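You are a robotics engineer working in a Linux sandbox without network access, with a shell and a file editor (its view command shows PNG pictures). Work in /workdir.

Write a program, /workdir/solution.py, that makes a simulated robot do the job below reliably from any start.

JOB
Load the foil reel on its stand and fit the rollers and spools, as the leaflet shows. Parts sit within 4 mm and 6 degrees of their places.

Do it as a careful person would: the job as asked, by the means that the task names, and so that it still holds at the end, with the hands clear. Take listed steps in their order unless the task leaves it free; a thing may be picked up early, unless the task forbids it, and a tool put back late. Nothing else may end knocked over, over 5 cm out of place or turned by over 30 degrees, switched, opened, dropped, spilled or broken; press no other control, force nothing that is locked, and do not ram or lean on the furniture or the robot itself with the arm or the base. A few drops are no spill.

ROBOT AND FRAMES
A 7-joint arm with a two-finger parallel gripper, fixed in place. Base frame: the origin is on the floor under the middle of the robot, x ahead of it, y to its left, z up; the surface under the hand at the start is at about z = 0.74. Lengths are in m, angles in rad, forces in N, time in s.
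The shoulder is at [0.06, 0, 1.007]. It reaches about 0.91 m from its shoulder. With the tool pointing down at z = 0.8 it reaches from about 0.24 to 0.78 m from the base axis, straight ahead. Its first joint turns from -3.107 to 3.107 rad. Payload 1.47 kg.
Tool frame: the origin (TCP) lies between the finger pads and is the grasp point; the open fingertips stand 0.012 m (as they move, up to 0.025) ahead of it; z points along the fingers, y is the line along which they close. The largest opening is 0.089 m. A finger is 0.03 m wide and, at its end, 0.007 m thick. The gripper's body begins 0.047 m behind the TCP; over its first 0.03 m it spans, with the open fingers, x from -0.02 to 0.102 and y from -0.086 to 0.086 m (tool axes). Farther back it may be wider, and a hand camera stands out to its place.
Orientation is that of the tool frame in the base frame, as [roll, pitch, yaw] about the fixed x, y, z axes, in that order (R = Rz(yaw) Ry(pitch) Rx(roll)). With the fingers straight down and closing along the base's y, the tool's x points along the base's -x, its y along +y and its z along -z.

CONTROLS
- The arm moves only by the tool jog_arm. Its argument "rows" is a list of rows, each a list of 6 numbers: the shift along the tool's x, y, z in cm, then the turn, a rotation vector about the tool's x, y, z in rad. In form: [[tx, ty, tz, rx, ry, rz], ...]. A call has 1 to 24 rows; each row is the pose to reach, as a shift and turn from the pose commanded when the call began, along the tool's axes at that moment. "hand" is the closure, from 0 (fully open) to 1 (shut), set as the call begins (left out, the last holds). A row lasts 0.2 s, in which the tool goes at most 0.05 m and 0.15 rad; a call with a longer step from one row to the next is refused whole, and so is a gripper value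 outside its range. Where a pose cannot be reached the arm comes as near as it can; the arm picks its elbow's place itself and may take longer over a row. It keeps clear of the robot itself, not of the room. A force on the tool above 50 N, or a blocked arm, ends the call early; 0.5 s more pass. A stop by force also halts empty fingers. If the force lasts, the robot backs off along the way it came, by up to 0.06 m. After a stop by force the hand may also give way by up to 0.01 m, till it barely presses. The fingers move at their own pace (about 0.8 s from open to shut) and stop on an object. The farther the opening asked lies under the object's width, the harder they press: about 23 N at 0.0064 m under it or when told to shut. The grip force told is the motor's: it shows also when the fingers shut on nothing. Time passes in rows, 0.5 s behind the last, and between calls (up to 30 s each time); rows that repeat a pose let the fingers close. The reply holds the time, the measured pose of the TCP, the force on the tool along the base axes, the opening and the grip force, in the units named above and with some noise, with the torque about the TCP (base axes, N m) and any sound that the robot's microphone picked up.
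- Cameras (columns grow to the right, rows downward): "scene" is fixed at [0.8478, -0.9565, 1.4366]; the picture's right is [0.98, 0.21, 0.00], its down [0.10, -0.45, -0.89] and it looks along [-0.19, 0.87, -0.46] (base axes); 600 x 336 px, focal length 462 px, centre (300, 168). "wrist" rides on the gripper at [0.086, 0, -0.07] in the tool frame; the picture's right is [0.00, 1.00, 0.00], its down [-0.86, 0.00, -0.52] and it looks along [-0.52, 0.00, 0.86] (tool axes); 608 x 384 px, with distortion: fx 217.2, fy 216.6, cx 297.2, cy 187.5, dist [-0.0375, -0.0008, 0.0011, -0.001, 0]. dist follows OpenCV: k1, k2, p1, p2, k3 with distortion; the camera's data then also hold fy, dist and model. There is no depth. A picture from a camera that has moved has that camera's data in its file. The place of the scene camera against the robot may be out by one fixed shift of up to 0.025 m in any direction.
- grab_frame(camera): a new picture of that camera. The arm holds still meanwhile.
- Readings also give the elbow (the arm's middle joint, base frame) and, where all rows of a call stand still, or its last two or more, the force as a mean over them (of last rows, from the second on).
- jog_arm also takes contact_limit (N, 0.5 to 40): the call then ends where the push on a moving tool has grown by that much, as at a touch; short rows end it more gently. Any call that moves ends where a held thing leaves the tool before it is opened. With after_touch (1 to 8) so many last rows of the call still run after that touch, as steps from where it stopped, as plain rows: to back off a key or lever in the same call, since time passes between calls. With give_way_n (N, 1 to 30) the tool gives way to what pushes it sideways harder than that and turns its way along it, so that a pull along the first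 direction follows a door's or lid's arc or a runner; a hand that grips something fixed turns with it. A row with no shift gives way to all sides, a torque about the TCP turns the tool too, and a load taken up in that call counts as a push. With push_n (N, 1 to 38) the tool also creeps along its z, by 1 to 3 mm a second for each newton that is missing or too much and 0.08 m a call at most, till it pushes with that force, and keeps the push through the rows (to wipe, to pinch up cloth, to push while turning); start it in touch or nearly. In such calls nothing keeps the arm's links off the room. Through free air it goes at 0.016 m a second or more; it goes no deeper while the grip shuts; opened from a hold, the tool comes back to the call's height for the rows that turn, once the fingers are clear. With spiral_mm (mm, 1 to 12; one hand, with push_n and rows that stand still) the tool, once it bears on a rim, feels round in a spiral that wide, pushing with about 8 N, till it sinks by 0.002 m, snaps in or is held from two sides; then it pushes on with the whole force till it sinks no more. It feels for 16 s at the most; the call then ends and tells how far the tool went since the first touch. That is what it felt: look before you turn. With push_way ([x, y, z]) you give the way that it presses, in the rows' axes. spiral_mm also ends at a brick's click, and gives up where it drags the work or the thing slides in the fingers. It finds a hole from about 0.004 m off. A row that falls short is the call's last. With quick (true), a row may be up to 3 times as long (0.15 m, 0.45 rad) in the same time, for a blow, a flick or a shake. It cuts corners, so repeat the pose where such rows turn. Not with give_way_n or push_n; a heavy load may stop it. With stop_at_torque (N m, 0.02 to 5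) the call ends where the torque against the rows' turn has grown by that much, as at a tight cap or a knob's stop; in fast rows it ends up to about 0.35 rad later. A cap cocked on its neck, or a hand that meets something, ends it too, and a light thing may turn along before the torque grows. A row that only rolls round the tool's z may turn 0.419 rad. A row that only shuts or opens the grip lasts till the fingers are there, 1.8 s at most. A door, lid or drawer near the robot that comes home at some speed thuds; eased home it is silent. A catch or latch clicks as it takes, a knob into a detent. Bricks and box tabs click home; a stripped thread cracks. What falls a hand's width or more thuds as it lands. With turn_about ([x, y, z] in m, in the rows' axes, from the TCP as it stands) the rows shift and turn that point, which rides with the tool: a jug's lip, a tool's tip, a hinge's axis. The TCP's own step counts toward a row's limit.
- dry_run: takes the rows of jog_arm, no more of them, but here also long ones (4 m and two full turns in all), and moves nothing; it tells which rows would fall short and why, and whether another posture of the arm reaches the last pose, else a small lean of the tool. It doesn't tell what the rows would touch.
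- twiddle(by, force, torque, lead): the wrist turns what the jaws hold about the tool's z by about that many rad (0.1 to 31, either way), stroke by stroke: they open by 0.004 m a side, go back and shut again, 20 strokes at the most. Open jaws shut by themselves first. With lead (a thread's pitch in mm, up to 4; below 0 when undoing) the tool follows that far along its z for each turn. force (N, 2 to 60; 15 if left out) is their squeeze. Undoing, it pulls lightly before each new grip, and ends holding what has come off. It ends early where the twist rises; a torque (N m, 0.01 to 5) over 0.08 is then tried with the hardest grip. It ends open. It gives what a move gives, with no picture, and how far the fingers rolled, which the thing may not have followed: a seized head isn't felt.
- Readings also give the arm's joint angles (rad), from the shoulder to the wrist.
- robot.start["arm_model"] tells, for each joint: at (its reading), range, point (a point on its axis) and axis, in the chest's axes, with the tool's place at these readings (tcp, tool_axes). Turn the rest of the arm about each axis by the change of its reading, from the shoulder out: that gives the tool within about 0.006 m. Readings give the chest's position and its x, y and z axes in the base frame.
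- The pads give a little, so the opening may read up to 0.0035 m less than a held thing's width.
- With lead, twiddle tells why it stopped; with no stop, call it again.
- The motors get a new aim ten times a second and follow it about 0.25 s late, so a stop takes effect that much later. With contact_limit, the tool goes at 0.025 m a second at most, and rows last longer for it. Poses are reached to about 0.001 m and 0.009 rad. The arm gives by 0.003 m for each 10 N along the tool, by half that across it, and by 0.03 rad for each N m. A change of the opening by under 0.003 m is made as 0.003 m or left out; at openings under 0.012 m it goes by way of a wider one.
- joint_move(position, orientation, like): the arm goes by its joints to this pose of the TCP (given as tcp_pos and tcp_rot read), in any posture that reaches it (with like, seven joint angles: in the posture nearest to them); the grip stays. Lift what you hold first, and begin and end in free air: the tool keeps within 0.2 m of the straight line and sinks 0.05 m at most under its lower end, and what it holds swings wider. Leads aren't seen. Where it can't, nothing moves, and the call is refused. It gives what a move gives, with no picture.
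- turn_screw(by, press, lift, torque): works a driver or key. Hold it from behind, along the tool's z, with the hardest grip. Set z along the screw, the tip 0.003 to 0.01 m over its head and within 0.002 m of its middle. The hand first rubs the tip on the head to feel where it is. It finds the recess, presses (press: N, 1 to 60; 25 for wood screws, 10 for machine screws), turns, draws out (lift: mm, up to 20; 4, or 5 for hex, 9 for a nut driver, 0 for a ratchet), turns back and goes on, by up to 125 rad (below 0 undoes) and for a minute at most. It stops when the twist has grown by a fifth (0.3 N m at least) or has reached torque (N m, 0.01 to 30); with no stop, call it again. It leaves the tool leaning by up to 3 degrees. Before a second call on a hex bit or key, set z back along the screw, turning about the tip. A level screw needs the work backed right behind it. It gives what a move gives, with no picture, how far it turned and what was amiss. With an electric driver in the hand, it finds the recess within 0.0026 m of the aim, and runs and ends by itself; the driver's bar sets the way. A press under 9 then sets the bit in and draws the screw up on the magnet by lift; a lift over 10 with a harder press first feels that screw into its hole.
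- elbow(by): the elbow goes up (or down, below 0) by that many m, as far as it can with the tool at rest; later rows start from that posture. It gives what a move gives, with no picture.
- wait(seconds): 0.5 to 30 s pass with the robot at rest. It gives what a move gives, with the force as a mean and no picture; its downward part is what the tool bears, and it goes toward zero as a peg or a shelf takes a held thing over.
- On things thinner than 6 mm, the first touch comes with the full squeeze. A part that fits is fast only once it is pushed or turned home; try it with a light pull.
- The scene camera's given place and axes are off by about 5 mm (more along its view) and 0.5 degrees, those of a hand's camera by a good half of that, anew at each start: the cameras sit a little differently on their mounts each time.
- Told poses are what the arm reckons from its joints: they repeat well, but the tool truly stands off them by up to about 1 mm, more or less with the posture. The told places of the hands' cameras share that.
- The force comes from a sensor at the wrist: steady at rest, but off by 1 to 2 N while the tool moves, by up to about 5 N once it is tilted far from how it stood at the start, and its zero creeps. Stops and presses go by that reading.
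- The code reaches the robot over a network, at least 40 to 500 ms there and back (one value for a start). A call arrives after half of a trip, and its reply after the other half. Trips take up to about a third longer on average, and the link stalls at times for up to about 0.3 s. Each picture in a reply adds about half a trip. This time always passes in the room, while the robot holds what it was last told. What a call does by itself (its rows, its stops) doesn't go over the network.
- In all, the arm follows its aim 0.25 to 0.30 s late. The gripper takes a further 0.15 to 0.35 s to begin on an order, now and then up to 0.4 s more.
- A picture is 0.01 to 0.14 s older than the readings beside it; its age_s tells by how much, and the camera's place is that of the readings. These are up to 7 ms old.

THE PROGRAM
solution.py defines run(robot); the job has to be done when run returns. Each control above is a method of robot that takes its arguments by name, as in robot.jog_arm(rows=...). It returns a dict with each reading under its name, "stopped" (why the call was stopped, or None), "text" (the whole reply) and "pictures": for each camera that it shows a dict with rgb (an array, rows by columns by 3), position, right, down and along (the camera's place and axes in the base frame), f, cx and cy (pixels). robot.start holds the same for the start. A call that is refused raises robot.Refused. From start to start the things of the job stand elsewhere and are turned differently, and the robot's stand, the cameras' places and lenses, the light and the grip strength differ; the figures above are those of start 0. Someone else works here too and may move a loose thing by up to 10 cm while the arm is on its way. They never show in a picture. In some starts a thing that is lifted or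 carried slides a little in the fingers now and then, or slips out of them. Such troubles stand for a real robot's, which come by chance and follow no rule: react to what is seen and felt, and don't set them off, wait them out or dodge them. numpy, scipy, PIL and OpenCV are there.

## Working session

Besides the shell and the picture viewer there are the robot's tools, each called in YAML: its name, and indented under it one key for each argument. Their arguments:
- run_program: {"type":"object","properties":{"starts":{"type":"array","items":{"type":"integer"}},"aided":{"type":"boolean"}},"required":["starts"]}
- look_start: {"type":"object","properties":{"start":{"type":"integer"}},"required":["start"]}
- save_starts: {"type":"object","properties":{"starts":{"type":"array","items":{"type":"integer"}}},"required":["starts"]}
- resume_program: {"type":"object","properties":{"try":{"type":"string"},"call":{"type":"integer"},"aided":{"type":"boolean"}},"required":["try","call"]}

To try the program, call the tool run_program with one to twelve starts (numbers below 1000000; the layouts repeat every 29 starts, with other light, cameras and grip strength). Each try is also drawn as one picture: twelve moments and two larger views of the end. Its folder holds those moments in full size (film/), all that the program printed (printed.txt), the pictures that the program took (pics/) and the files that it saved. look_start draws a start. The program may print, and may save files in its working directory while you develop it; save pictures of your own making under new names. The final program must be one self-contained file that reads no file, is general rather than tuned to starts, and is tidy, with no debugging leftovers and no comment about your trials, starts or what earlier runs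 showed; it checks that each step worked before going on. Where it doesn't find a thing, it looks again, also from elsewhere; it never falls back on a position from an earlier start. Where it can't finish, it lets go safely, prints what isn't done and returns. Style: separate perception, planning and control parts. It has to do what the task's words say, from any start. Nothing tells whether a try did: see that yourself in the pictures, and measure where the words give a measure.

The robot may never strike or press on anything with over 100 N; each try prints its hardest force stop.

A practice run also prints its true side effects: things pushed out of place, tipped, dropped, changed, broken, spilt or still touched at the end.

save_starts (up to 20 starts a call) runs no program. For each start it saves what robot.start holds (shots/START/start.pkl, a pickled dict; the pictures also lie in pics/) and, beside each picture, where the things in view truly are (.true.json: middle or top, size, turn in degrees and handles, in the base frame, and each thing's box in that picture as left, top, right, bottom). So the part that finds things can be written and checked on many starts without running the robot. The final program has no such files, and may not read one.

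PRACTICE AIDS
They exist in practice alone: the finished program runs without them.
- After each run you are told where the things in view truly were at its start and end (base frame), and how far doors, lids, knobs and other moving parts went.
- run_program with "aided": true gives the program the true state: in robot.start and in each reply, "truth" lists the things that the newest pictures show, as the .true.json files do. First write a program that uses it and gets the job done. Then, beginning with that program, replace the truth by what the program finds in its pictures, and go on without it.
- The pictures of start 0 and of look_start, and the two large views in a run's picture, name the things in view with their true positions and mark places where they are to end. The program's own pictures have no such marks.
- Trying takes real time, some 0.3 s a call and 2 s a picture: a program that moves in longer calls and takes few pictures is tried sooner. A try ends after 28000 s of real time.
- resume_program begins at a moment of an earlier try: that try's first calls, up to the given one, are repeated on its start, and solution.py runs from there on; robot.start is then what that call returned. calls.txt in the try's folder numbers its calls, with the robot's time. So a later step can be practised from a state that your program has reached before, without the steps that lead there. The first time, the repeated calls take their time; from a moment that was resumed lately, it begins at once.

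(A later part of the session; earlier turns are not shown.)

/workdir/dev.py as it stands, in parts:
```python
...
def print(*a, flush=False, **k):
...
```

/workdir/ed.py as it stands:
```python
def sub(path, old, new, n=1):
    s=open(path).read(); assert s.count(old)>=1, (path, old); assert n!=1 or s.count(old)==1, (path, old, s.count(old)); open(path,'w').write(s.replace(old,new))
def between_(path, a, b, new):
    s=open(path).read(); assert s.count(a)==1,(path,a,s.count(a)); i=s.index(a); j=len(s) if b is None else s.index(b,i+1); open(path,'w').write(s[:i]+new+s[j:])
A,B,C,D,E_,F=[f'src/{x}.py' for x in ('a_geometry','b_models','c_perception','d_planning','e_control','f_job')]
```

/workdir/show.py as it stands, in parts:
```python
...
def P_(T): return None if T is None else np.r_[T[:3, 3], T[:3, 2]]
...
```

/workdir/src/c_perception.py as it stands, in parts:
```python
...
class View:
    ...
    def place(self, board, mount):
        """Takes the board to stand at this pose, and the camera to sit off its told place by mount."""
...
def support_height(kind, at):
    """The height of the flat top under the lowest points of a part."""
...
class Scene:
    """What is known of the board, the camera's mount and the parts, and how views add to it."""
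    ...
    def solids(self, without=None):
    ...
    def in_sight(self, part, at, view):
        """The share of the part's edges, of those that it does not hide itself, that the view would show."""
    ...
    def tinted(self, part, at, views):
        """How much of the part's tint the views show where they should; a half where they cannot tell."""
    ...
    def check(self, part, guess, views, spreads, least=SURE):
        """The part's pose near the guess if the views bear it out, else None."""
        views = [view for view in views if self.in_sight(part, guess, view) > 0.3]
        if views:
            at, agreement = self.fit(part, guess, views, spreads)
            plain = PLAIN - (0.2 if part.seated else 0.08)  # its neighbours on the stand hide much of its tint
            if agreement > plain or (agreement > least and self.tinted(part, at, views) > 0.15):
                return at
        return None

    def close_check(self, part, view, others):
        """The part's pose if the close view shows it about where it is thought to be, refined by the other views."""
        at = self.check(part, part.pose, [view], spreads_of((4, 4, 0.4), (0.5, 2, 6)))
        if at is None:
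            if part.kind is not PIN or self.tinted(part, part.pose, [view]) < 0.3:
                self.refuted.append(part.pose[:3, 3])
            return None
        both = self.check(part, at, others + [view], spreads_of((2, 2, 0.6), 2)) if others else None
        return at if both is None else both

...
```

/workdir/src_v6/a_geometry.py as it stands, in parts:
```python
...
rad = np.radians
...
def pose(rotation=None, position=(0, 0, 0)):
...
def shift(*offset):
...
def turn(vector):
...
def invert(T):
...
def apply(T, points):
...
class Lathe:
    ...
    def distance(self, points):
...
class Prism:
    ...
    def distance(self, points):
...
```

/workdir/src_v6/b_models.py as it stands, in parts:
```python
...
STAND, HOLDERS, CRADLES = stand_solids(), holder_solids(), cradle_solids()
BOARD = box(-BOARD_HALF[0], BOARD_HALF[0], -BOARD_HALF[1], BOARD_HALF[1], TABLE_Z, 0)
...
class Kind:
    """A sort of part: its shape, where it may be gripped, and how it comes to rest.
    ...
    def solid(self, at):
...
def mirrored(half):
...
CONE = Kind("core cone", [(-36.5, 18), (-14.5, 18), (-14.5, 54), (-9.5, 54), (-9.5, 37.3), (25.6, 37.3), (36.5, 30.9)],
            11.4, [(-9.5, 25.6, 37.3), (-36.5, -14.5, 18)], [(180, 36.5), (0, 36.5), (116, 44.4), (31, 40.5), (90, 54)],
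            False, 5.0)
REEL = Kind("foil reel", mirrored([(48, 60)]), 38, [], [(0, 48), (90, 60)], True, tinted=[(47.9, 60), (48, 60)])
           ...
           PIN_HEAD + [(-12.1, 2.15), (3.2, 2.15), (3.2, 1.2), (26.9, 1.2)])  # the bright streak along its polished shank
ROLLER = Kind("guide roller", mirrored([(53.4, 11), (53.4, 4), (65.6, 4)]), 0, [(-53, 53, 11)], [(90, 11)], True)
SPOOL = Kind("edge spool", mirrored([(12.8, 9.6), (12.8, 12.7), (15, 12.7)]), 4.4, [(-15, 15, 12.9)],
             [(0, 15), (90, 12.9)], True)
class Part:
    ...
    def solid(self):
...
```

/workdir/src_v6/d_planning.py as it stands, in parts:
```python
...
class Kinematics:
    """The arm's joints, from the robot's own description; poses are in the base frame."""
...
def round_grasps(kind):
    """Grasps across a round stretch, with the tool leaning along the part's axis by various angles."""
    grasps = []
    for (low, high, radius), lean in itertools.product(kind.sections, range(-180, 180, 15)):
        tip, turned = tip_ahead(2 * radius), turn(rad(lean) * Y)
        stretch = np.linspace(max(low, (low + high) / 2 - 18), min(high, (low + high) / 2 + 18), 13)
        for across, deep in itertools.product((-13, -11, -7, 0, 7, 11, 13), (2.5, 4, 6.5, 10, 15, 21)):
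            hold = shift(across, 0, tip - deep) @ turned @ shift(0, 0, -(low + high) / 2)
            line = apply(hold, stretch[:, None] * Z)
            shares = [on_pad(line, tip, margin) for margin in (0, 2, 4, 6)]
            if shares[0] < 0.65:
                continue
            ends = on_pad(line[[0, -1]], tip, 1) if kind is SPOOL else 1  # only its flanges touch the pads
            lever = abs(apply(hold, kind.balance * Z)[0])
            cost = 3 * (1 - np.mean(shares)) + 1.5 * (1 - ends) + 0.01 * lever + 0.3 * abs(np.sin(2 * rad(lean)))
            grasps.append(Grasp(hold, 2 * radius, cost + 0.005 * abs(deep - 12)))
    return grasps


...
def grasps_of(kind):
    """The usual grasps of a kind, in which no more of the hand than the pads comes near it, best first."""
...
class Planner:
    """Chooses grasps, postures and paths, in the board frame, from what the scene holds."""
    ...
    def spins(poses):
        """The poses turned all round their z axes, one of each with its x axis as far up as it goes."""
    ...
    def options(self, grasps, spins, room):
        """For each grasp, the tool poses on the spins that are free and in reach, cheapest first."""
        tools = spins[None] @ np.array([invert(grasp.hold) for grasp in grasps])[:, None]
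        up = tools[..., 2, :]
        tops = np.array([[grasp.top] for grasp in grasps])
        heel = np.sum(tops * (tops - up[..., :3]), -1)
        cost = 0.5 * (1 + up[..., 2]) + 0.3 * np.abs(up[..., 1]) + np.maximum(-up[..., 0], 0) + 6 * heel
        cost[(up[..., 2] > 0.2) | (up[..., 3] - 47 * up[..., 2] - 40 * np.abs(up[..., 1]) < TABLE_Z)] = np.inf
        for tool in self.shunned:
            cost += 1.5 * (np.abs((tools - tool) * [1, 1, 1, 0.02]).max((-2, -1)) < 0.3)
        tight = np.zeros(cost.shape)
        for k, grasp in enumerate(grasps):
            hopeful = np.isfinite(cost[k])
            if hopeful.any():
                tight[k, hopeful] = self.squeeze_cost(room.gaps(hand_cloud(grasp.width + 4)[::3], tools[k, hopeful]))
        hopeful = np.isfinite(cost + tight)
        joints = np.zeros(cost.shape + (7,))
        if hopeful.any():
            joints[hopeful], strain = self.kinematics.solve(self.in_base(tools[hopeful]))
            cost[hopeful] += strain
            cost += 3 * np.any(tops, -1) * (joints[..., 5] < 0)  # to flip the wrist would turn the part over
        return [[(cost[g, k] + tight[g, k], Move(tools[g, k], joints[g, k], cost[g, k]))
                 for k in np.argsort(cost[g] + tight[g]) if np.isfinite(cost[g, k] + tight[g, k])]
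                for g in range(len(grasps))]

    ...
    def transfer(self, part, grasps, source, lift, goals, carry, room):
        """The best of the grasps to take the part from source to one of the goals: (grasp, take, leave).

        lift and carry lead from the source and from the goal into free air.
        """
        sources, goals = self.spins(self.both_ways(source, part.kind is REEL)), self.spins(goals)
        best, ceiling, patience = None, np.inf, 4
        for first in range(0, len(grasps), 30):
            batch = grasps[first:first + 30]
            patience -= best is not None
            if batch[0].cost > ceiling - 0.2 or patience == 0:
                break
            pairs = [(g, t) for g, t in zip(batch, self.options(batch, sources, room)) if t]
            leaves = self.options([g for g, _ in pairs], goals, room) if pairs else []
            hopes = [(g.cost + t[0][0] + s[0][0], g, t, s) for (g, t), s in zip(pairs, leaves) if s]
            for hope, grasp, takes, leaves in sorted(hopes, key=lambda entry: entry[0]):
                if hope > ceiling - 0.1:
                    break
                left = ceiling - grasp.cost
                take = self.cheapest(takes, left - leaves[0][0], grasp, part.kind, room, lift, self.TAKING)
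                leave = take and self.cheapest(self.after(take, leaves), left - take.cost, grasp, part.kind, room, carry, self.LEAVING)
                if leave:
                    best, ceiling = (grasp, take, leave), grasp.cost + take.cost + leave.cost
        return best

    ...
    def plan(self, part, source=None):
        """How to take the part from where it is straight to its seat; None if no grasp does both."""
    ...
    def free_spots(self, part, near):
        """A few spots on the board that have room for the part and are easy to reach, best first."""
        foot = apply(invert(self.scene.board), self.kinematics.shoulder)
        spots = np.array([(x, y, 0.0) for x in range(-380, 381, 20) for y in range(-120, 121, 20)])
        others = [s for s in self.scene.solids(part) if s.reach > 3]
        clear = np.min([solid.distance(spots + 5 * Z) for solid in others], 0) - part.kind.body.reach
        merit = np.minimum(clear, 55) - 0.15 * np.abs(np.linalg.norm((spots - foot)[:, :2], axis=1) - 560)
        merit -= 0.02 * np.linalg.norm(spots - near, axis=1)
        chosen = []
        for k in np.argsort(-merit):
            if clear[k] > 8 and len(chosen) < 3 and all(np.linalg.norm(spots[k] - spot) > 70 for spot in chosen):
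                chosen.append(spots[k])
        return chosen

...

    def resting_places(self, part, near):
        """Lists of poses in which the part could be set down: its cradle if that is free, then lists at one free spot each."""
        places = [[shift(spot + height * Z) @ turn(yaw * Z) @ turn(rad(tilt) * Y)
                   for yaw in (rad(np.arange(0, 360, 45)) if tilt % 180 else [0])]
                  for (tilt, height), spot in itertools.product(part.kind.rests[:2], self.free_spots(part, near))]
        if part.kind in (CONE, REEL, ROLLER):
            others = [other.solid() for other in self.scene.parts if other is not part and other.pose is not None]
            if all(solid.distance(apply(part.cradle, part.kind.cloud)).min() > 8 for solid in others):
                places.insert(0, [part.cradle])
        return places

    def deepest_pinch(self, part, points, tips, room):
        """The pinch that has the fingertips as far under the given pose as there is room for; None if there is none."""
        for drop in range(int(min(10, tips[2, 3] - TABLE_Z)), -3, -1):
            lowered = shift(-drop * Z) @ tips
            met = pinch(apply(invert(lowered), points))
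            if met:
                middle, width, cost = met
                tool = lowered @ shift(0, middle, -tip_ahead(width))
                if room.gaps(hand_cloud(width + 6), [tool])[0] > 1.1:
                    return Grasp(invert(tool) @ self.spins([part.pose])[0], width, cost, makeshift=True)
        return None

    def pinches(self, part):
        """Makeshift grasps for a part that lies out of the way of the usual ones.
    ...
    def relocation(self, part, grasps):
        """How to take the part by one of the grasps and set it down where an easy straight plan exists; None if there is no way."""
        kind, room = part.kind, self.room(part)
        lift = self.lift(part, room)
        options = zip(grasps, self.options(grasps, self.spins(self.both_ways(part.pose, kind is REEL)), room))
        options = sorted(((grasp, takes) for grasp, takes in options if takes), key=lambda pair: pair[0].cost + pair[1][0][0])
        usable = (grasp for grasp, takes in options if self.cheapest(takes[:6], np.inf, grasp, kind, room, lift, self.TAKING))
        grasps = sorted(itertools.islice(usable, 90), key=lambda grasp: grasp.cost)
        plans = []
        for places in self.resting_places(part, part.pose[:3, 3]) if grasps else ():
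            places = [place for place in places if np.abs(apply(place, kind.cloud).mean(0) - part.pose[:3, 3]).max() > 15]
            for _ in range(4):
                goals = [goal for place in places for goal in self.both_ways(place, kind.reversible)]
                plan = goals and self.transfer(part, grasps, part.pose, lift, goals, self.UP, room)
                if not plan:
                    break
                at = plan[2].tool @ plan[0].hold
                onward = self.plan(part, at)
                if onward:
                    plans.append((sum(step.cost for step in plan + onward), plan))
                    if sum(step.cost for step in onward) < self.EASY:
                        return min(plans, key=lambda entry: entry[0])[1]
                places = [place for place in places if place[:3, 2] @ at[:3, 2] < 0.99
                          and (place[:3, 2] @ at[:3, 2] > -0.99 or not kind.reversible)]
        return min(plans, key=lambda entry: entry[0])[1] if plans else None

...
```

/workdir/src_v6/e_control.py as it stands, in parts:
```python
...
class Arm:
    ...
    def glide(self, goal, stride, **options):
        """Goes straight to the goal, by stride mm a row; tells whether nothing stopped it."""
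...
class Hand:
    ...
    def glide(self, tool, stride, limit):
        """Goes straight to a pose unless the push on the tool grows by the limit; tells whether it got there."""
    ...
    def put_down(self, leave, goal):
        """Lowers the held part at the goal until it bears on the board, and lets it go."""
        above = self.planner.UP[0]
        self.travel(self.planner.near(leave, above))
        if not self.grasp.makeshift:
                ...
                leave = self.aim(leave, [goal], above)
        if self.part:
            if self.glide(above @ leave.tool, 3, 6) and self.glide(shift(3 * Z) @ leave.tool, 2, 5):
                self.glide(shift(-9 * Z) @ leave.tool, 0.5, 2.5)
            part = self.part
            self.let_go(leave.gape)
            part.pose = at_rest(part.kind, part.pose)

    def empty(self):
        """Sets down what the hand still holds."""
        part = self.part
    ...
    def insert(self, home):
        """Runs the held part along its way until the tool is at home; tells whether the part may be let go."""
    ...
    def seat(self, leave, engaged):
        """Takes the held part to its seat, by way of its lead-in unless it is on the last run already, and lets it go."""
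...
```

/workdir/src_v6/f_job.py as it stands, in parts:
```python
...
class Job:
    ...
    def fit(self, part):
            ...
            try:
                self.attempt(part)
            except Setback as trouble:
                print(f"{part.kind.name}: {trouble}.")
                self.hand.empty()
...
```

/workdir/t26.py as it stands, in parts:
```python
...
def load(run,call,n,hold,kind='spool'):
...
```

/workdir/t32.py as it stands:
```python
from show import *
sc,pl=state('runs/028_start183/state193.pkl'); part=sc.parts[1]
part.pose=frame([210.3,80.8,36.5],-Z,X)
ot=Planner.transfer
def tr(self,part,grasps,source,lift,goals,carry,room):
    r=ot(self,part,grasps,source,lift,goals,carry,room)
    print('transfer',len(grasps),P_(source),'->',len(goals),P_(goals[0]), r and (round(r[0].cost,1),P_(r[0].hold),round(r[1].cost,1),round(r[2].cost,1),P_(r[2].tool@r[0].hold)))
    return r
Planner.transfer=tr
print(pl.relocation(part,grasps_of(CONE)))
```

View /workdir/v/a.png

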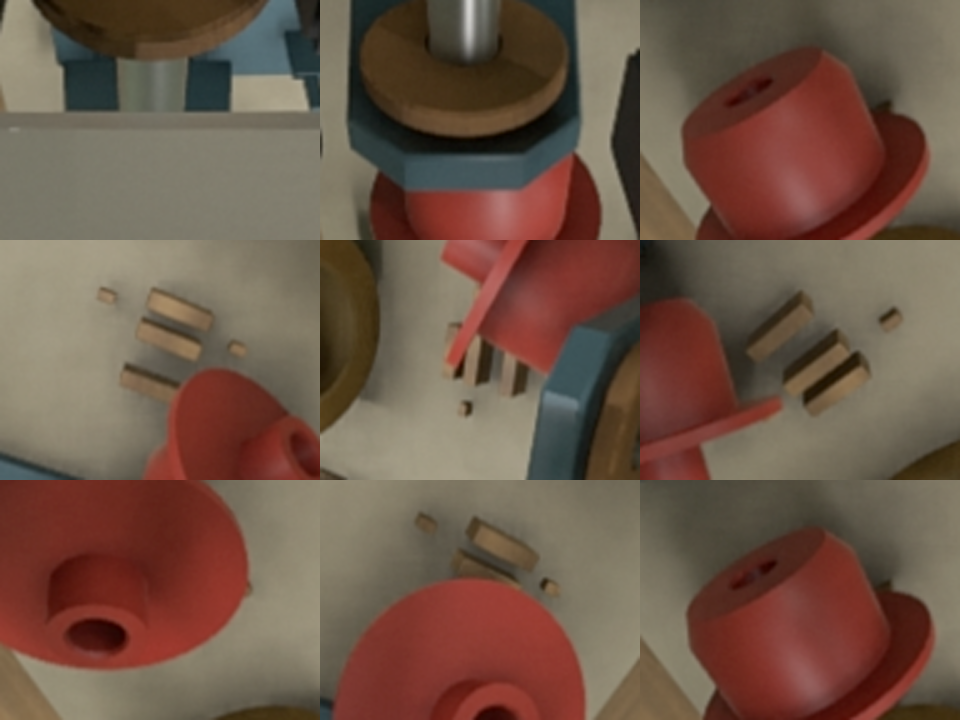

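```bash
cd /workdir && export OMP_NUM_THREADS=1 OPENBLAS_NUM_THREADS=1; python - <<'E'
from ed import *
sub(E_,'''        if self.part:
            if self.glide(above @ leave.tool, 3, 6) and self.glide(shift(3 * Z) @ leave.tool, 2, 5):
                self.glide(shift(-9 * Z) @ leave.tool, 0.5, 2.5)
            part = self.part
''','''        if self.part:
            for aside in (0, 1.8, -1.8, 3.6, -3.6):  # a cone's flange has to find the slot in its cradle
                tool = shift(aside * X) @ leave.tool
                if self.glide(above @ tool, 3, 6) and self.glide(shift(3 * Z) @ tool, 2, 5):
                    self.glide(shift(-9 * Z) @ tool, 0.5, 2.5)
                if (self.tool - tool)[2, 3] < 5 or self.grasp.makeshift:
                    break
            part = self.part
''')
between_(D,'    def resting_places(','    def deepest_pinch(','''    def resting_places(self, part, near):
        """Lists of poses in which the part could be set down: its cradle if that is free, then lists at one free spot each."""
        def is_free(place, solids):
            return all(solid.distance(apply(place, kind.cloud)).min() > 6 for solid in solids)

        kind, others = part.kind, self.scene.solids(part)
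        lists = [[shift(spot + height * Z) @ turn(yaw * Z) @ turn(rad(tilt) * Y)
                  for yaw in (rad(np.arange(0, 360, 45)) if tilt % 180 else [0])]
                 for (tilt, height), spot in itertools.product(kind.rests[:3 if kind is CONE else 2], self.free_spots(part, near))]
        lists = [[place for place in places if is_free(place, others)] for places in lists]
        if kind in (CONE, REEL, ROLLER) and is_free(part.cradle, [solid for solid in others if solid not in CRADLES]):
            lists.insert(0, [part.cradle])
        return [places for places in lists if places]

''')
sub(D,"if clear[k] > 8 and len(chosen) < 3 and all(np.linalg.norm(spots[k] - spot) > 70 for spot in chosen):",
      "if clear[k] > -15 and len(chosen) < 3 and all(np.linalg.norm(spots[k] - spot) > 70 for spot in chosen):")
sub(D,'''        """For each grasp, the tool poses on the spins that are free and in reach, cheapest first."""
        tools = spins[None] @ np.array([invert(grasp.hold) for grasp in grasps])[:, None]
''','''        """For each grasp, the tool poses on the spins that are free and in reach, cheapest first."""
        if not grasps:
            return []
        tools = spins[None] @ np.array([invert(grasp.hold) for grasp in grasps])[:, None]
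''')
sub(D,"leaves = self.options([g for g, _ in pairs], goals, room) if pairs else []","leaves = self.options([g for g, _ in pairs], goals, room)")
sub(D,"places = [place for place in places if np.abs(apply(place, kind.cloud).mean(0) - part.pose[:3, 3]).max() > 15]",
      "places = [place for place in places if np.abs(place - part.pose)[:3, 3].max() > 15 or place[:3, 2] @ part.pose[:3, 2] < 0.9]")
sub(D,"cost = 3 * (1 - np.mean(shares)) + 1.5 * (1 - ends) + 0.01 * lever + 0.3 * abs(np.sin(2 * rad(lean)))",
      "cost = 3 * (1 - np.mean(shares)) + 1.5 * (1 - ends) + 0.3 * abs(np.sin(2 * rad(lean)))\n            cost += lever * (0.04 if kind is ROLLER else 0.01)")
sub(B,'ROLLER = Kind("guide roller", mirrored([(53.4, 11), (53.4, 4), (65.6, 4)]), 0, [(-53, 53, 11)], [(90, 11)], True)',
      'ROLLER = Kind("guide roller", mirrored([(53.4, 11), (53.4, 4), (65.6, 4)]), 0,\n              [(-53, 53, 11), (-53, -25, 11), (25, 53, 11)], [(90, 11)], True)')
sub(C,'''        """The part's pose if the close view shows it about where it is thought to be, refined by the other views."""
''','''        """The part's pose unless the close view shows that it is not there, refined by the other views."""
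        if self.in_sight(part, part.pose, view) <= 0.3:
            return part.pose
''')
sub(C,'''            if agreement > plain or (agreement > least and self.tinted(part, at, views) > 0.15):
                return at
''','''            tinted = self.tinted(part, at, views)  # where its edges are faint, its tint has to speak for it
            if agreement > plain or (tinted > 0.15 and agreement > least - 0.2 * max(tinted - 0.3, 0)):
                return at
''')
sub(F,"            except Setback as trouble:\n                print(f\"{part.kind.name}: {trouble}.\")","            except (Setback, ValueError) as trouble:\n                print(f\"{part.kind.name}: {trouble}.\")")
E
sed -i 's/_p(/P_(/g' t32.py; grep -n "_p\b" t*.py | grep -v "^t3[0-9]" | cut -d: -f1 | sort -u | tr '\n' ' '; echo "_p=P_" >> show.py; python t32.py
cat > tmc.py <<'E'
from show import *
# tmc.py seed count part...   random dropped poses
seed,count=int(sys.argv[1]),int(sys.argv[2]); rng=np.random.default_rng(seed); bad=[]
def desc(m): return f"c{m.cost:.1f}"
for k in map(int,sys.argv[3:]):
  for n in range(count):
    i=int(rng.integers(29)); st,ts,th=load(i); sc=Scene(); sc.board=ts.board; sc.parts=ts.parts
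    for p in sc.parts[:k]: p.pose=p.seat
    p=sc.parts[k]; src=(p.pose if p.pose is not None else p.seat)[:3,3]; dst=p.seat[:3,3]+(120*X if p.threaded else 0)
    for _ in range(1000):
        tilt,h=p.kind.rests[n%min(len(p.kind.rests),4)]
        xy=(src+rng.random()*(dst-src)+rng.normal(size=3)*60)*[1,1,0]
        if abs(xy[0])>425 or abs(xy[1])>200: continue
        at=shift(xy+h*Z)@turn(rng.uniform(0,6.283)*Z)@turn(rad(tilt)*Y); at=shift(support_height(p.kind,at)*Z)@at
        pts=apply(at,p.kind.cloud)
        if min(s.distance(pts).min() for s in sc.solids(p)+[BOARD] if s.reach>3)>-0.3: break
    p.pose=at; P=Planner(Kinematics(st),sc); t=time.time()
    r=P.plan(p); how='direct'
    if r is None: r=P.relocation(p,grasps_of(p.kind)); how='reloc'
    if r is None: r=P.relocation(p,P.pinches(p)); how='pinch'
    s=f'{p.kind.name[-6:]}{k} L{i} tilt{tilt} at{at[:3,3].round().astype(int).tolist()} z{at[:3,2].round(1).tolist()} {time.time()-t:.0f}s '
    if r is None: s+='NONE'; pickle.dump((i,k,at),open(f'/tmp/bad_{seed}_{k}_{n}.pkl','wb')); s+=f' bad_{seed}_{k}_{n}'
    else:
        s+=f'{how} G{r[0].cost:.1f} w{r[0].width:.0f} {desc(r[1])} | {desc(r[2])}'
        if how!='direct': s+=f' -> {P_(r[2].tool@r[0].hold).round(1).tolist()}'
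    print(s,flush=True)
E
(timeout 500 python tmc.py 1 16 1 > o1.txt 2>&1 & timeout 500 python tmc.py 2 12 3 6 > o2.txt 2>&1; wait); cat o1.txt o2.txt
```

```text
t10.py t12.py t13.py t15.py t16.py t19.py t2.py t20.py t21.py t7.py t9.py tmc.py Traceback (most recent call last):
  File "/workdir/tmc.py", line 19, in <module>
    if r is None: r=P.relocation(p,grasps_of(p.kind)); how='reloc'
                    ~~~~~~~~~~~~^^^^^^^^^^^^^^^^^^^^^
  File "src/d_planning.py", line 535, in relocation
    for places in self.resting_places(part, part.pose[:3, 3]) if grasps else ():
                  ~~~~~~~~~~~~~~~~~~~^^^^^^^^^^^^^^^^^^^^^^^^
  File "src/d_planning.py", line 486, in resting_places
    lists = [[place for place in places if is_free(place, others)] for places in lists]
                                           ~~~~~~~^^^^^^^^^^^^^^^
  File "src/d_planning.py", line 480, in is_free
    return all(solid.distance(apply(place, kind.cloud)).min() > 6 for solid in solids)
  File "src/d_planning.py", line 480, in <genexpr>
    return all(solid.distance(apply(place, kind.cloud)).min() > 6 for solid in solids)
               ^^^^^^^^^^^^^^^^^^^^^^^^^^^^^^^^^^^^^^^^^^^^
AttributeError: 'float' object has no attribute 'min'
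e cone3 L24 tilt180 at[256, 24, 36] z[0.0, -0.0, -1.0] 4s direct G1.9 w36 c0.5 | c0.6
Traceback (most recent call last):
  File "/workdir/tmc.py", line 19, in <module>
    if r is None: r=P.relocation(p,grasps_of(p.kind)); how='reloc'
                    ~~~~~~~~~~~~^^^^^^^^^^^^^^^^^^^^^
  File "src/d_planning.py", line 535, in relocation
    for places in self.resting_places(part, part.pose[:3, 3]) if grasps else ():
                  ~~~~~~~~~~~~~~~~~~~^^^^^^^^^^^^^^^^^^^^^^^^
  File "src/d_planning.py", line 486, in resting_places
    lists = [[place for place in places if is_free(place, others)] for places in lists]
                                           ~~~~~~~^^^^^^^^^^^^^^^
  File "src/d_planning.py", line 480, in is_free
    return all(solid.distance(apply(place, kind.cloud)).min() > 6 for solid in solids)
  File "src/d_planning.py", line 480, in <genexpr>
    return all(solid.distance(apply(place, kind.cloud)).min() > 6 for solid in solids)
               ^^^^^^^^^^^^^^^^^^^^^^^^^^^^^^^^^^^^^^^^^^^^
AttributeError: 'float' object has no attribute 'min'Traceback (most recent call last):
  File "/workdir/t32.py", line 10, in <module>
    print(pl.relocation(part,grasps_of(CONE)))
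          ~~~~~~~~~~~~~^^^^^^^^^^^^^^^^^^^^^^
  File "src/d_planning.py", line 535, in relocation
    for places in self.resting_places(part, part.pose[:3, 3]) if grasps else ():
                  ~~~~~~~~~~~~~~~~~~~^^^^^^^^^^^^^^^^^^^^^^^^
  File "src/d_planning.py", line 486, in resting_places
    lists = [[place for place in places if is_free(place, others)] for places in lists]
                                           ~~~~~~~^^^^^^^^^^^^^^^
  File "src/d_planning.py", line 480, in is_free
    return all(solid.distance(apply(place, kind.cloud)).min() > 6 for solid in solids)
  File "src/d_planning.py", line 480, in <genexpr>
    return all(solid.distance(apply(place, kind.cloud)).min() > 6 for solid in solids)
               ^^^^^^^^^^^^^^^^^^^^^^^^^^^^^^^^^^^^^^^^^^^^
AttributeError: 'float' object has no attribute 'min'
```

```bash
cd /workdir && cat src/a_geometry.py
```

```text
"""Loads the foil reel on its stand and fits the rollers and spools.

Lengths are in mm and poses are 4 x 4 matrices, except where the robot is called.
The board frame has x along the shaft (towards its free end), y from the spool
posts towards the shaft and z up; its origin lies under the middle of the board.
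"""
import contextlib
import copy
import functools
import itertools

import cv2
import numpy as np
from scipy import ndimage
from scipy.spatial.transform import Rotation

# =============================================================================
# Geometry
# =============================================================================

X, Y, Z = np.eye(3)
rad = np.radians


def unit(v):
    v = np.asarray(v, float)
    return v / np.maximum(np.linalg.norm(v, axis=-1, keepdims=True), 1e-12)


def pose(rotation=None, position=(0, 0, 0)):
    T = np.eye(4)
    if rotation is not None:
        T[:3, :3] = rotation
    T[:3, 3] = position
    return T


def shift(*offset):
    return pose(None, np.ravel(offset))


def turn(vector):
    return pose(cv2.Rodrigues(np.asarray(vector, float))[0])


def turn_vector(T):
    return Rotation.from_matrix(T[:3, :3]).as_rotvec()


def invert(T):
    return pose(T[:3, :3].T, -T[:3, :3].T @ T[:3, 3])


def apply(T, points):
    return np.asarray(points, float) @ T[:3, :3].T + T[:3, 3]


def nudge(six):
    """The pose made of a shift (first three) and a rotation vector (last three)."""
    return shift(six[:3]) @ turn(six[3:])


def frame(position, z, x=None):
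    """A pose with the given z axis whose x axis is as near to x as can be."""
    z = unit(z)
    if x is None or abs(unit(x) @ z) > 0.999:
        x = np.eye(3)[np.argmin(np.abs(z))]
    y = unit(np.cross(z, x))
    return pose(np.column_stack([np.cross(y, z), y, z]), position)


def angle_between(a, b):
    return float(np.arccos(np.clip(unit(a) @ unit(b), -1, 1)))


def angle_of(A, B):
    """The angle by which one pose is turned against the other."""
    return float(np.linalg.norm(turn_vector(invert(A) @ B)))


def is_close(A, B, distance, degrees):
    return np.linalg.norm((A - B)[:3, 3]) < distance and angle_of(A, B) < rad(degrees)


def heading(azimuth, dip):
    return np.array([np.cos(rad(dip)) * np.cos(rad(azimuth)), np.cos(rad(dip)) * np.sin(rad(azimuth)), -np.sin(rad(dip))])


def between(A, B, share):
    T = A @ turn(share * turn_vector(invert(A) @ B))
    T[:3, 3] = A[:3, 3] + share * (B[:3, 3] - A[:3, 3])
    return T


def tool_pose(reading):
    return pose(Rotation.from_euler("xyz", reading["tcp_rot"]).as_matrix(), 1000 * np.array(reading["tcp_pos"]))


def segment_samples(a, b, spacing):
    count = max(1, int(round(np.linalg.norm(b - a) / spacing)))
    share = (np.arange(count)[:, None] + 0.5) / count
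    return a + share * (b - a), np.tile(unit(b - a), (count, 1))


class Lathe:
    """A solid of revolution about its z axis, from a list of (z, radius)."""

    def __init__(self, profile, bore=0.0, at=None):
        self.profile = np.array(profile, float)
        self.bore = bore
        self.at = np.eye(4) if at is None else at
        self.back = invert(self.at)
        self.bands = [(z0, r0, z1, r1) for (z0, r0), (z1, r1)
                      in zip(self.profile, self.profile[1:]) if z1 > z0]
        low, high = self.profile[[0, -1], 0]
        self.middle = apply(self.at, [0, 0, (low + high) / 2])
        radius = self.profile[:, 1].max()
        self.reach = np.hypot((high - low) / 2, radius)
        self.corners = apply(self.at, list(itertools.product((-radius, radius), (-radius, radius), (low, high))))

    def edges(self, eye, spacing):
        """Points and tangents along the rims and along the outline seen from eye."""
        eye = apply(self.back, eye)
        rims = list(self.profile)
        if self.bore:
            rims += [(self.profile[0, 0], self.bore), (self.profile[-1, 0], self.bore)]
        pieces = []
        for z, r in rims:
            a = np.linspace(0, 2 * np.pi, max(12, int(2 * np.pi * r / spacing)), endpoint=False)
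            ring = np.column_stack([np.cos(a), np.sin(a), 0 * a])
            pieces.append((r * ring + z * Z, np.cross(Z, ring)))
        for z0, r0, z1, r1 in self.bands:
            cosine = (r0 + (r1 - r0) * (eye[2] - z0) / (z1 - z0)) / max(np.hypot(*eye[:2]), 1e-6)
            if abs(cosine) < 1 and z1 - z0 > 2:
                for a in np.arctan2(eye[1], eye[0]) + np.arccos(cosine) * np.array([-1, 1]):
                    out = np.array([np.cos(a), np.sin(a), 0])
                    pieces.append(segment_samples(r0 * out + z0 * Z, r1 * out + z1 * Z, spacing))
        points, tangents = (np.vstack(part) for part in zip(*pieces))
        return apply(self.at, points), tangents @ self.at[:3, :3].T

    def hides(self, eye, points, skin=0.2):
        start = apply(self.back, points)
        way = apply(self.back, eye) - start
        rise = np.where(np.abs(way[:, 2]) < 1e-9, 1e-9, way[:, 2])
        hidden = np.zeros(len(start), bool)
        for z0, r0, z1, r1 in self.bands:
            slope = (r1 - r0) / (z1 - z0)
            t0, t1 = (z0 + skin / 4 - start[:, 2]) / rise, (z1 - skin / 4 - start[:, 2]) / rise
            enter, leave = np.maximum(np.minimum(t0, t1), 0), np.minimum(np.maximum(t0, t1), 1)
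            r, dr = r0 - skin + slope * (start[:, 2] - z0), slope * rise
            a = way[:, 0] ** 2 + way[:, 1] ** 2 - dr ** 2
            b = start[:, 0] * way[:, 0] + start[:, 1] * way[:, 1] - r * dr
            c = start[:, 0] ** 2 + start[:, 1] ** 2 - r ** 2
            for t in (enter, leave, np.clip(-b / np.maximum(a, 1e-9), enter, leave)):
                hidden |= (enter < leave) & (a * t * t + 2 * b * t + c < 0)
        return hidden

    def distance(self, points):
        local = apply(self.back, points)
        z, rho = local[..., 2], np.hypot(local[..., 0], local[..., 1])
        nearest = np.inf
        for z0, r0, z1, r1 in self.bands:
            across = rho - np.interp(z, [z0, z1], [r0, r1])
            if self.bore:
                across = np.maximum(across, self.bore - rho)
            along = np.maximum(z0 - z, z - z1)
            outside = np.hypot(np.maximum(across, 0), np.maximum(along, 0))
            nearest = np.minimum(nearest, outside + np.minimum(np.maximum(across, along), 0))
        return nearest

    def hulls(self):
        """Sets of points whose convex hulls make up the solid."""
        ring = np.array([(np.cos(a), np.sin(a), 0) for a in np.arange(16) * np.pi / 8])
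        return [apply(self.at, np.vstack([r0 * ring + z0 * Z, r1 * ring + z1 * Z])) for z0, r0, z1, r1 in self.bands]

    def surface(self, spacing):
        outline = np.vstack([[self.profile[0, 0], self.bore], self.profile, [self.profile[-1, 0], self.bore]])
        points = []
        for a, b in zip(outline, outline[1:]):
            for z, r in np.linspace(a, b, int(np.linalg.norm(b - a) / spacing) + 1, endpoint=False):
                angles = np.linspace(0, 2 * np.pi, max(6, int(2 * np.pi * r / spacing)), endpoint=False)
                points.append(np.column_stack([r * np.cos(angles), r * np.sin(angles), z + 0 * angles]))
        return apply(self.at, np.vstack(points))


class Prism:
    """A convex polygon in its xy plane, drawn out from z = low to z = high."""

    def __init__(self, polygon, low, high, at=None):
        self.polygon = np.array(polygon, float)
        self.low, self.high = low, high
        self.at = np.eye(4) if at is None else at
        self.back = invert(self.at)
        sides = np.roll(self.polygon, -1, 0) - self.polygon
        normals = unit(sides[:, ::-1] * [1, -1])
        normals *= np.sign(np.sum(normals * (self.polygon - self.polygon.mean(0)), 1))[:, None]
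        self.normals = np.vstack([np.column_stack([normals, np.zeros(len(normals))]), -Z, Z])
        self.offsets = np.r_[np.sum(normals * self.polygon, 1), -low, high]
        self.floor, self.roof = (np.column_stack([self.polygon, np.full(len(normals), z)]) for z in (low, high))
        self.corners = apply(self.at, np.vstack([self.floor, self.roof]))
        self.middle = self.corners.mean(0)
        self.reach = np.linalg.norm(self.corners - self.middle, axis=1).max()

    def edges(self, eye, spacing):
        ends = list(zip(self.roof, np.roll(self.roof, -1, 0)))
        if self.high > self.low:
            ends += list(zip(self.floor, np.roll(self.floor, -1, 0))) + list(zip(self.floor, self.roof))
        points, tangents = (np.vstack(part) for part in zip(*(segment_samples(a, b, spacing) for a, b in ends)))
        return apply(self.at, points), tangents @ self.at[:3, :3].T

    def hides(self, eye, points, skin=0.2):
        start = apply(self.back, points)
        gap = self.offsets - skin - start @ self.normals.T
        rate = (apply(self.back, eye) - start) @ self.normals.T
        t = gap / np.where(np.abs(rate) < 1e-9, 1e-9, rate)
        enter = np.where(rate < -1e-9, t, 0).max(1)
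        leave = np.where(rate < -1e-9, 1, t).min(1)
        return np.maximum(enter, 0) < np.minimum(leave, 1)

    def distance(self, points):
        gaps = apply(self.back, points) @ self.normals.T - self.offsets
        across, along = gaps[..., :-2].max(-1), gaps[..., -2:].max(-1)
        return np.hypot(np.maximum(across, 0), np.maximum(along, 0)) + np.minimum(np.maximum(across, along), 0)

    @property
    def hulls(self):
        return [self.corners]

    def surface(self, spacing):
        def steps(a, b):
            return np.linspace(a, b, int(np.ceil(np.linalg.norm(np.subtract(b, a)) / spacing)) + 1)
        rim = np.vstack([steps(a, b)[:-1] for a, b in zip(self.polygon, np.roll(self.polygon, -1, 0))])
        low, high = self.polygon.min(0), self.polygon.max(0)
        grid = np.array(list(itertools.product(steps(low[0], high[0]), steps(low[1], high[1]))))
        grid = grid[(grid @ self.normals[:-2, :2].T - self.offsets[:-2]).max(1) < -spacing / 3]
        layers = [(rim, z) for z in steps(self.low, self.high)] + [(grid, self.low), (grid, self.high)]
        return apply(self.at, np.vstack([np.column_stack([flat, np.full(len(flat), z)]) for flat, z in layers]))


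def box(x0, x1, y0, y1, z0, z1):
    return Prism([(x0, y0), (x1, y0), (x1, y1), (x0, y1)], z0, z1)


ALONG_X = frame([0, 0, 0], X, Y)  # turns a solid's z into x, and its xy plane into the yz plane
```

```bash
cd /workdir && export OMP_NUM_THREADS=1 OPENBLAS_NUM_THREADS=1; python - <<'E'
from ed import *
sub(D,"all(solid.distance(apply(place, kind.cloud)).min() > 6 for solid in solids)","all(np.min(solid.distance(apply(place, kind.cloud))) > 6 for solid in solids)")
E
python t32.py 2>&1 | cut -c1-200
(timeout 500 python tmc.py 1 16 1 > o1.txt 2>&1 & timeout 500 python tmc.py 2 12 3 6 > o2.txt 2>&1; wait); cat o1.txt o2.txt
```

```text
transfer 75 [210.3  80.8  36.5  -0.   -0.   -1. ] -> 1 [-215.5   70.2   54.     1.     0.     0. ] None
transfer 75 [210.3  80.8  36.5  -0.   -0.   -1. ] -> 1 [220.  120.   36.5   0.    0.   -1. ] (np.float64(1.1), array([ 0.  ,  0.  , 43.26,  0.  ,  0.  ,  1.  ]), np.float64(0.0), np.float64(0.0), arra
transfer 231 [220.  120.   36.5   0.    0.   -1. ] -> 1 [-70.8  80.3  95.    1.    0.    0. ] None
transfer 75 [210.3  80.8  36.5  -0.   -0.   -1. ] -> 1 [260.  -20.   36.5   0.    0.   -1. ] (np.float64(1.1), array([ 0.  ,  0.  , 43.26,  0.  ,  0.  ,  1.  ]), np.float64(0.0), np.float64(0.0), arra
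transfer 231 [260.  -20.   36.5   0.    0.   -1. ] -> 1 [-70.8  80.3  95.    1.    0.    0. ] None
transfer 75 [210.3  80.8  36.5  -0.   -0.   -1. ] -> 1 [260.   60.   36.5   0.    0.   -1. ] (np.float64(1.1), array([ 0.  ,  0.  , 43.26,  0.  ,  0.  ,  1.  ]), np.float64(0.0), np.float64(0.0), arra
transfer 231 [260.   60.   36.5   0.    0.   -1. ] -> 1 [-70.8  80.3  95.    1.    0.    0. ] None
transfer 75 [210.3  80.8  36.5  -0.   -0.   -1. ] -> 1 [220.  120.   36.5   0.    0.    1. ] None
transfer 75 [210.3  80.8  36.5  -0.   -0.   -1. ] -> 1 [260.  -20.   36.5   0.    0.    1. ] None
transfer 75 [210.3  80.8  36.5  -0.   -0.   -1. ] -> 1 [260.   60.   36.5   0.    0.    1. ] None
transfer 75 [210.3  80.8  36.5  -0.   -0.   -1. ] -> 8 [220.   120.    44.4    0.9    0.    -0.44] (np.float64(1.1), array([-7.  ,  0.  , 43.26,  0.  ,  0.  ,  1.  ]), np.float64(0.0), np.float64(0.4)
transfer 231 [220.   120.    44.4   -0.64   0.64  -0.44] -> 1 [-70.8  80.3  95.    1.    0.    0. ] (np.float64(1.3), array([15.05,  0.  , 10.66, -1.  ,  0.  ,  0.  ]), np.float64(0.1), np.float64(0.2
(<tscene.Grasp object at 0x7fd9bd1caf90>, <tscene.Move object at 0x7fd9bb0208a0>, <tscene.Move object at 0x7fd9baf31c50>)
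e cone1 L13 tilt180 at[38, 100, 48] z[0.0, -0.0, -1.0] 8s reloc G2.0 w36 c0.0 | c0.5 -> [180.0, 120.0, 44.4, -0.6, 0.6, -0.4]
e cone1 L14 tilt0 at[-198, 25, 36] z[0.0, 0.0, 1.0] 2s direct G1.4 w75 c1.3 | c0.5
e cone1 L1 tilt116 at[28, 129, 56] z[-0.3, 0.8, -0.4] 21s pinch G3.1 w77 c0.3 | c0.6 -> [240.0, 120.0, 44.4, 0.9, -0.0, -0.4]
e cone1 L8 tilt31 at[-189, 141, 40] z[-0.2, -0.5, 0.9] 8s reloc G0.9 w75 c0.3 | c0.1 -> [180.0, 120.0, 36.5, 0.0, 0.0, 1.0]
e cone1 L8 tilt180 at[-59, 42, 48] z[-0.0, 0.0, -1.0] 24s reloc G1.9 w36 c0.4 | c0.7 -> [180.0, 120.0, 44.4, 0.9, 0.0, -0.4]
e cone1 L15 tilt0 at[6, 128, 48] z[0.0, 0.0, 1.0] 6s reloc G0.9 w75 c0.0 | c0.1 -> [220.0, 120.0, 36.5, 0.0, 0.0, 1.0]
e cone1 L3 tilt116 at[-99, 177, 44] z[-0.3, 0.9, -0.4] 4s reloc G1.9 w36 c0.6 | c0.2 -> [-215.5, 70.2, 54.0, 1.0, 0.0, -0.0]
e cone1 L17 tilt31 at[45, 115, 52] z[0.4, 0.3, 0.9] 6s reloc G0.9 w75 c0.2 | c0.1 -> [180.0, 20.0, 36.5, 0.0, -0.0, 1.0]
e cone1 L7 tilt180 at[38, 82, 48] z[0.0, -0.0, -1.0] 12s NONE bad_1_1_8
e cone1 L12 tilt0 at[-37, 50, 48] z[0.0, 0.0, 1.0] 2s direct G1.7 w75 c0.5 | c1.4
e cone1 L25 tilt116 at[-121, 179, 44] z[0.2, 0.9, -0.4] 4s reloc G1.9 w36 c0.5 | c0.2 -> [-215.5, 70.2, 54.0, 1.0, 0.0, -0.0]
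e cone1 L27 tilt31 at[-231, 144, 40] z[-0.5, -0.2, 0.9] 1s direct G1.4 w75 c0.3 | c0.4
e cone1 L26 tilt180 at[-205, -39, 36] z[0.0, 0.0, -1.0] 22s reloc G1.1 w36 c0.0 | c0.4 -> [180.0, 120.0, 44.4, -0.6, 0.6, -0.4]
e cone1 L2 tilt0 at[-190, 157, 36] z[0.0, 0.0, 1.0] 7s reloc G0.9 w75 c0.0 | c0.1 -> [220.0, 120.0, 36.5, -0.0, 0.0, 1.0]
e cone1 L6 tilt116 at[46, 131, 56] z[-0.4, 0.8, -0.4] 1s direct G1.3 w75 c0.2 | c0.3
e cone1 L5 tilt31 at[-177, 116, 40] z[0.5, -0.1, 0.9] 1s direct G1.7 w75 c0.3 | c1.0
e cone3 L24 tilt180 at[256, 24, 36] z[0.0, -0.0, -1.0] 5s direct G1.9 w36 c0.5 | c0.6
e cone3 L7 tilt0 at[217, 105, 36] z[0.0, 0.0, 1.0] 5s reloc G1.4 w75 c0.5 | c0.4 -> [350.6, -85.0, 54.0, -1.0, 0.0, -0.0]
e cone3 L17 tilt116 at[96, -51, 56] z[0.9, 0.3, -0.4] 1s direct G1.2 w36 c0.3 | c0.4
e cone3 L14 tilt31 at[238, 93, 40] z[0.4, -0.3, 0.9] 6s reloc G1.1 w75 c0.0 | c0.7 -> [350.6, -85.0, 54.0, -1.0, 0.0, 0.0]
e cone3 L0 tilt180 at[225, 104, 36] z[-0.0, -0.0, -1.0] 4s direct G1.9 w36 c0.5 | c0.5
e cone3 L8 tilt0 at[237, 54, 36] z[0.0, 0.0, 1.0] 6s reloc G1.1 w75 c0.6 | c0.6 -> [350.6, -85.0, 54.0, -1.0, 0.0, 0.0]
e cone3 L24 tilt116 at[280, -170, 44] z[0.0, -0.9, -0.4] 1s direct G1.2 w36 c0.3 | c0.3
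e cone3 L17 tilt31 at[173, 11, 40] z[0.2, -0.5, 0.9] 5s reloc G1.1 w75 c0.0 | c0.7 -> [350.6, -85.0, 54.0, -1.0, 0.0, 0.0]
e cone3 L2 tilt180 at[192, 111, 36] z[0.0, -0.0, -1.0] 4s direct G1.9 w36 c0.5 | c0.5
e cone3 L3 tilt0 at[132, 62, 36] z[0.0, 0.0, 1.0] 6s reloc G1.4 w75 c0.4 | c0.4 -> [350.6, -85.0, 54.0, -1.0, 0.0, -0.0]
e cone3 L18 tilt116 at[154, 177, 44] z[0.3, 0.8, -0.4] 2s direct G1.9 w36 c0.2 | c0.1
e cone3 L19 tilt31 at[329, 77, 40] z[-0.2, -0.5, 0.9] 5s reloc G1.1 w75 c0.2 | c0.6 -> [350.6, -85.0, 54.0, -1.0, 0.0, 0.0]
roller6 L23 tilt90 at[-376, -28, 11] z[0.9, 0.4, 0.0] 1s direct G1.3 w22 c0.1 | c0.8
roller6 L23 tilt90 at[-264, -62, 11] z[0.8, 0.6, 0.0] 0s direct G1.3 w22 c0.1 | c0.8
roller6 L25 tilt90 at[-260, 54, 11] z[0.5, -0.9, 0.0] 1s direct G3.2 w22 c1.4 | c1.1
roller6 L24 tilt90 at[-196, -21, 11] z[0.8, -0.5, 0.0] 0s direct G1.3 w22 c0.1 | c1.1
roller6 L14 tilt90 at[-235, -55, 11] z[-0.9, -0.4, 0.0] 0s direct G1.3 w22 c0.1 | c1.0
roller6 L9 tilt90 at[-213, -81, 11] z[-0.0, -1.0, 0.0] 1s direct G2.3 w22 c0.1 | c1.0
roller6 L10 tilt90 at[-268, -14, 11] z[-0.1, -1.0, 0.0] 1s direct G1.3 w22 c0.1 | c1.1
roller6 L7 tilt90 at[-283, -45, 11] z[-0.2, 1.0, 0.0] 1s direct G1.3 w22 c0.1 | c1.1
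roller6 L14 tilt90 at[-302, -18, 11] z[1.0, -0.3, 0.0] 0s direct G1.3 w22 c0.6 | c1.0
roller6 L12 tilt90 at[-194, -16, 11] z[-0.8, -0.6, 0.0] 0s direct G1.3 w22 c0.1 | c1.1
roller6 L10 tilt90 at[-234, -83, 11] z[-0.3, -1.0, 0.0] 1s direct G1.3 w22 c0.1 | c1.1
roller6 L16 tilt90 at[-231, -27, 11] z[-0.4, 0.9, 0.0] 1s direct G1.3 w22 c0.1 | c1.0
```

```bash
cd /workdir && export OMP_NUM_THREADS=1 OPENBLAS_NUM_THREADS=1; f(){ grep -v "^    \(register\|opening\|settle\|fit_held\|check\)" $1; }; f runs/028_start186/log.txt | grep -B12 -A4 "FORCED DROP foil" | cut -c1-200; for r in 020_start122 025_start150 027_start169 027_start173 027_start178; do f runs/$r/log.txt | grep -B4 "reel: it slipped" | grep "trace\|STOP" | cut -c1-140; echo; done; sed -i 's/,np.round(S.align.*,(2,)),2),/,/' tboard.py; python tboard.py | awk '{print $1,$4,$5,$(NF-8),$(NF-7)}' | tr '\n' ';' | cut -c1-1500
```

```text
    insert left=65.41 free=True push=[ 0.42  1.7  -0.8 ] beside=[ 0.   -0.13  0.36]
    insert left=20.58 free=True push=[ 0.28  1.27 -1.3 ] beside=[0.   0.   0.34]
    insert left=8.07 free=True push=[-0.14  0.28 -0.1 ] beside=[0.   0.21 0.06]
    insert left=0.57 free=True push=[ 6.15  1.77 -1.61] beside=[0.   0.07 0.07]
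  view 20 t=290
    confirm errors=[0.14 0.09 0.23] seated=True
-- call 125 t=290: foil reel
  view 21 t=299
== foil reel 0.5s G0.2 w26.1 [ 28.03 -57.62  37.88  -0.68   0.27  -0.68] take z[-0.68  0.73  0.06] x[-0.68 -0.66  0.31] c1.2 leave z[-0.68  0.73  0.06] x[-0.68 -0.66  0.31] c2.5
  view 22 t=312
    gripped opening=24.4 force=[2.2 1.  2. ] q=[0.73 0.69 0.06 2.06 2.35 1.32 2.12]
    trace True 22 [ 0.46  0.46 -0.11  2.19  1.84  1.53  2.52] [-0.35  0.78  0.89  0.27  0.18 -0.09] zmax 171.0
    FORCED DROP foil reel [-146.64  -79.47  146.08    0.97    0.19   -0.16]
    trace False 23 [ 0.35  0.41 -0.18  2.24  1.64  1.64  2.64] [-39.07  37.04  94.13  -5.64  -1.91 -10.75] zmax 181.0
foil reel: it slipped out of the fingers.
-- call 149 t=337: foil reel
  view 23 t=346
    STOP stopped in row 9: the held thing left the tool; the commanded pose is  [-0.8, -0.4, -0.6]
    trace False 13 [ 0.68  0.46 -0.03  2.02  2.26  1.26  2.35] [ 34.97 -42.    14.22   1.26   0.97   1.55] zmax 267.0

    STOP stopped in row 5: the held thing left the tool; the commanded pose is  [-0.7, 0.3, 1.1]

    STOP stopped in row 18: the held thing left the tool; the commanded pose is [-1.2, 1.3, 0.4]

    STOP stopped in row 10: the held thing left the tool; the commanded pose is [-1.9, 0.2, 0.0]
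    trace False 18 [0.75 0.5  0.06 2.   2.46 1.22 2.28] [ 66.19 -41.95   8.11   2.57   1.48   0.3 ] zmax 250.0

    STOP stopped in row 14: the held thing left the tool; the commanded pose is [0.7, 0.0, -0.8]
    trace False 24 [ 0.4   0.33 -0.07  2.29  2.17  1.54  2.33] [ 54.66 -45.19  27.75   2.71   2.15   1.11] zmax 263.0

0 1.77 (-0.11) 1.5 1.1;1 1.54 (0.35) True [;2 1.66 (0.02) True [-2.;3 1.66 (-0.01) 4.5 4.7;4 1.89 (-0.06) | True;5 1.69 (-0.19) | True;6 1.86 (0.35) True [-0.2;7 1.64 (-0.13) True [-3.8;8 1.56 (0.47) True [;9 1.68 (-0.22) True [-0.3;10 1.68 (-0.09) True [;11 1.84 (-0.10) [ 2.5;12 1.56 (-0.03) True [;13 1.75 (-0.16) True [;14 1.69 (0.11) True [;15 1.58 (-0.06) [ 0.9;16 1.61 (-0.03) True [;17 1.94 (-0.16) True [;18 1.97 (-0.06) True [;19 1.96 (0.02) True [;20 1.67 (-0.11) True [-3.3;21 1.45 (0.05) -3.6 1.;22 1.78 (-0.13) True [-0.3;23 1.33 (1.33) | True;24 1.48 (0.03) | True;25 1.79 (0.07) True [;26 1.01 (0.61) True [;27 2.13 (-0.01) True [-2.3;28 1.74 (0.02) True [-1.3;29 1.56 (-0.19) True [;30 1.82 (-0.04) True [-0.6;31 1.72 (0.97) [ 0.1;32 1.60 (0.31) [ 0.9;33 1.68 (-0.09) True [-0.3;58 1.66 (-0.03) True [-2.5;59 1.35 (-0.05) True [;
```

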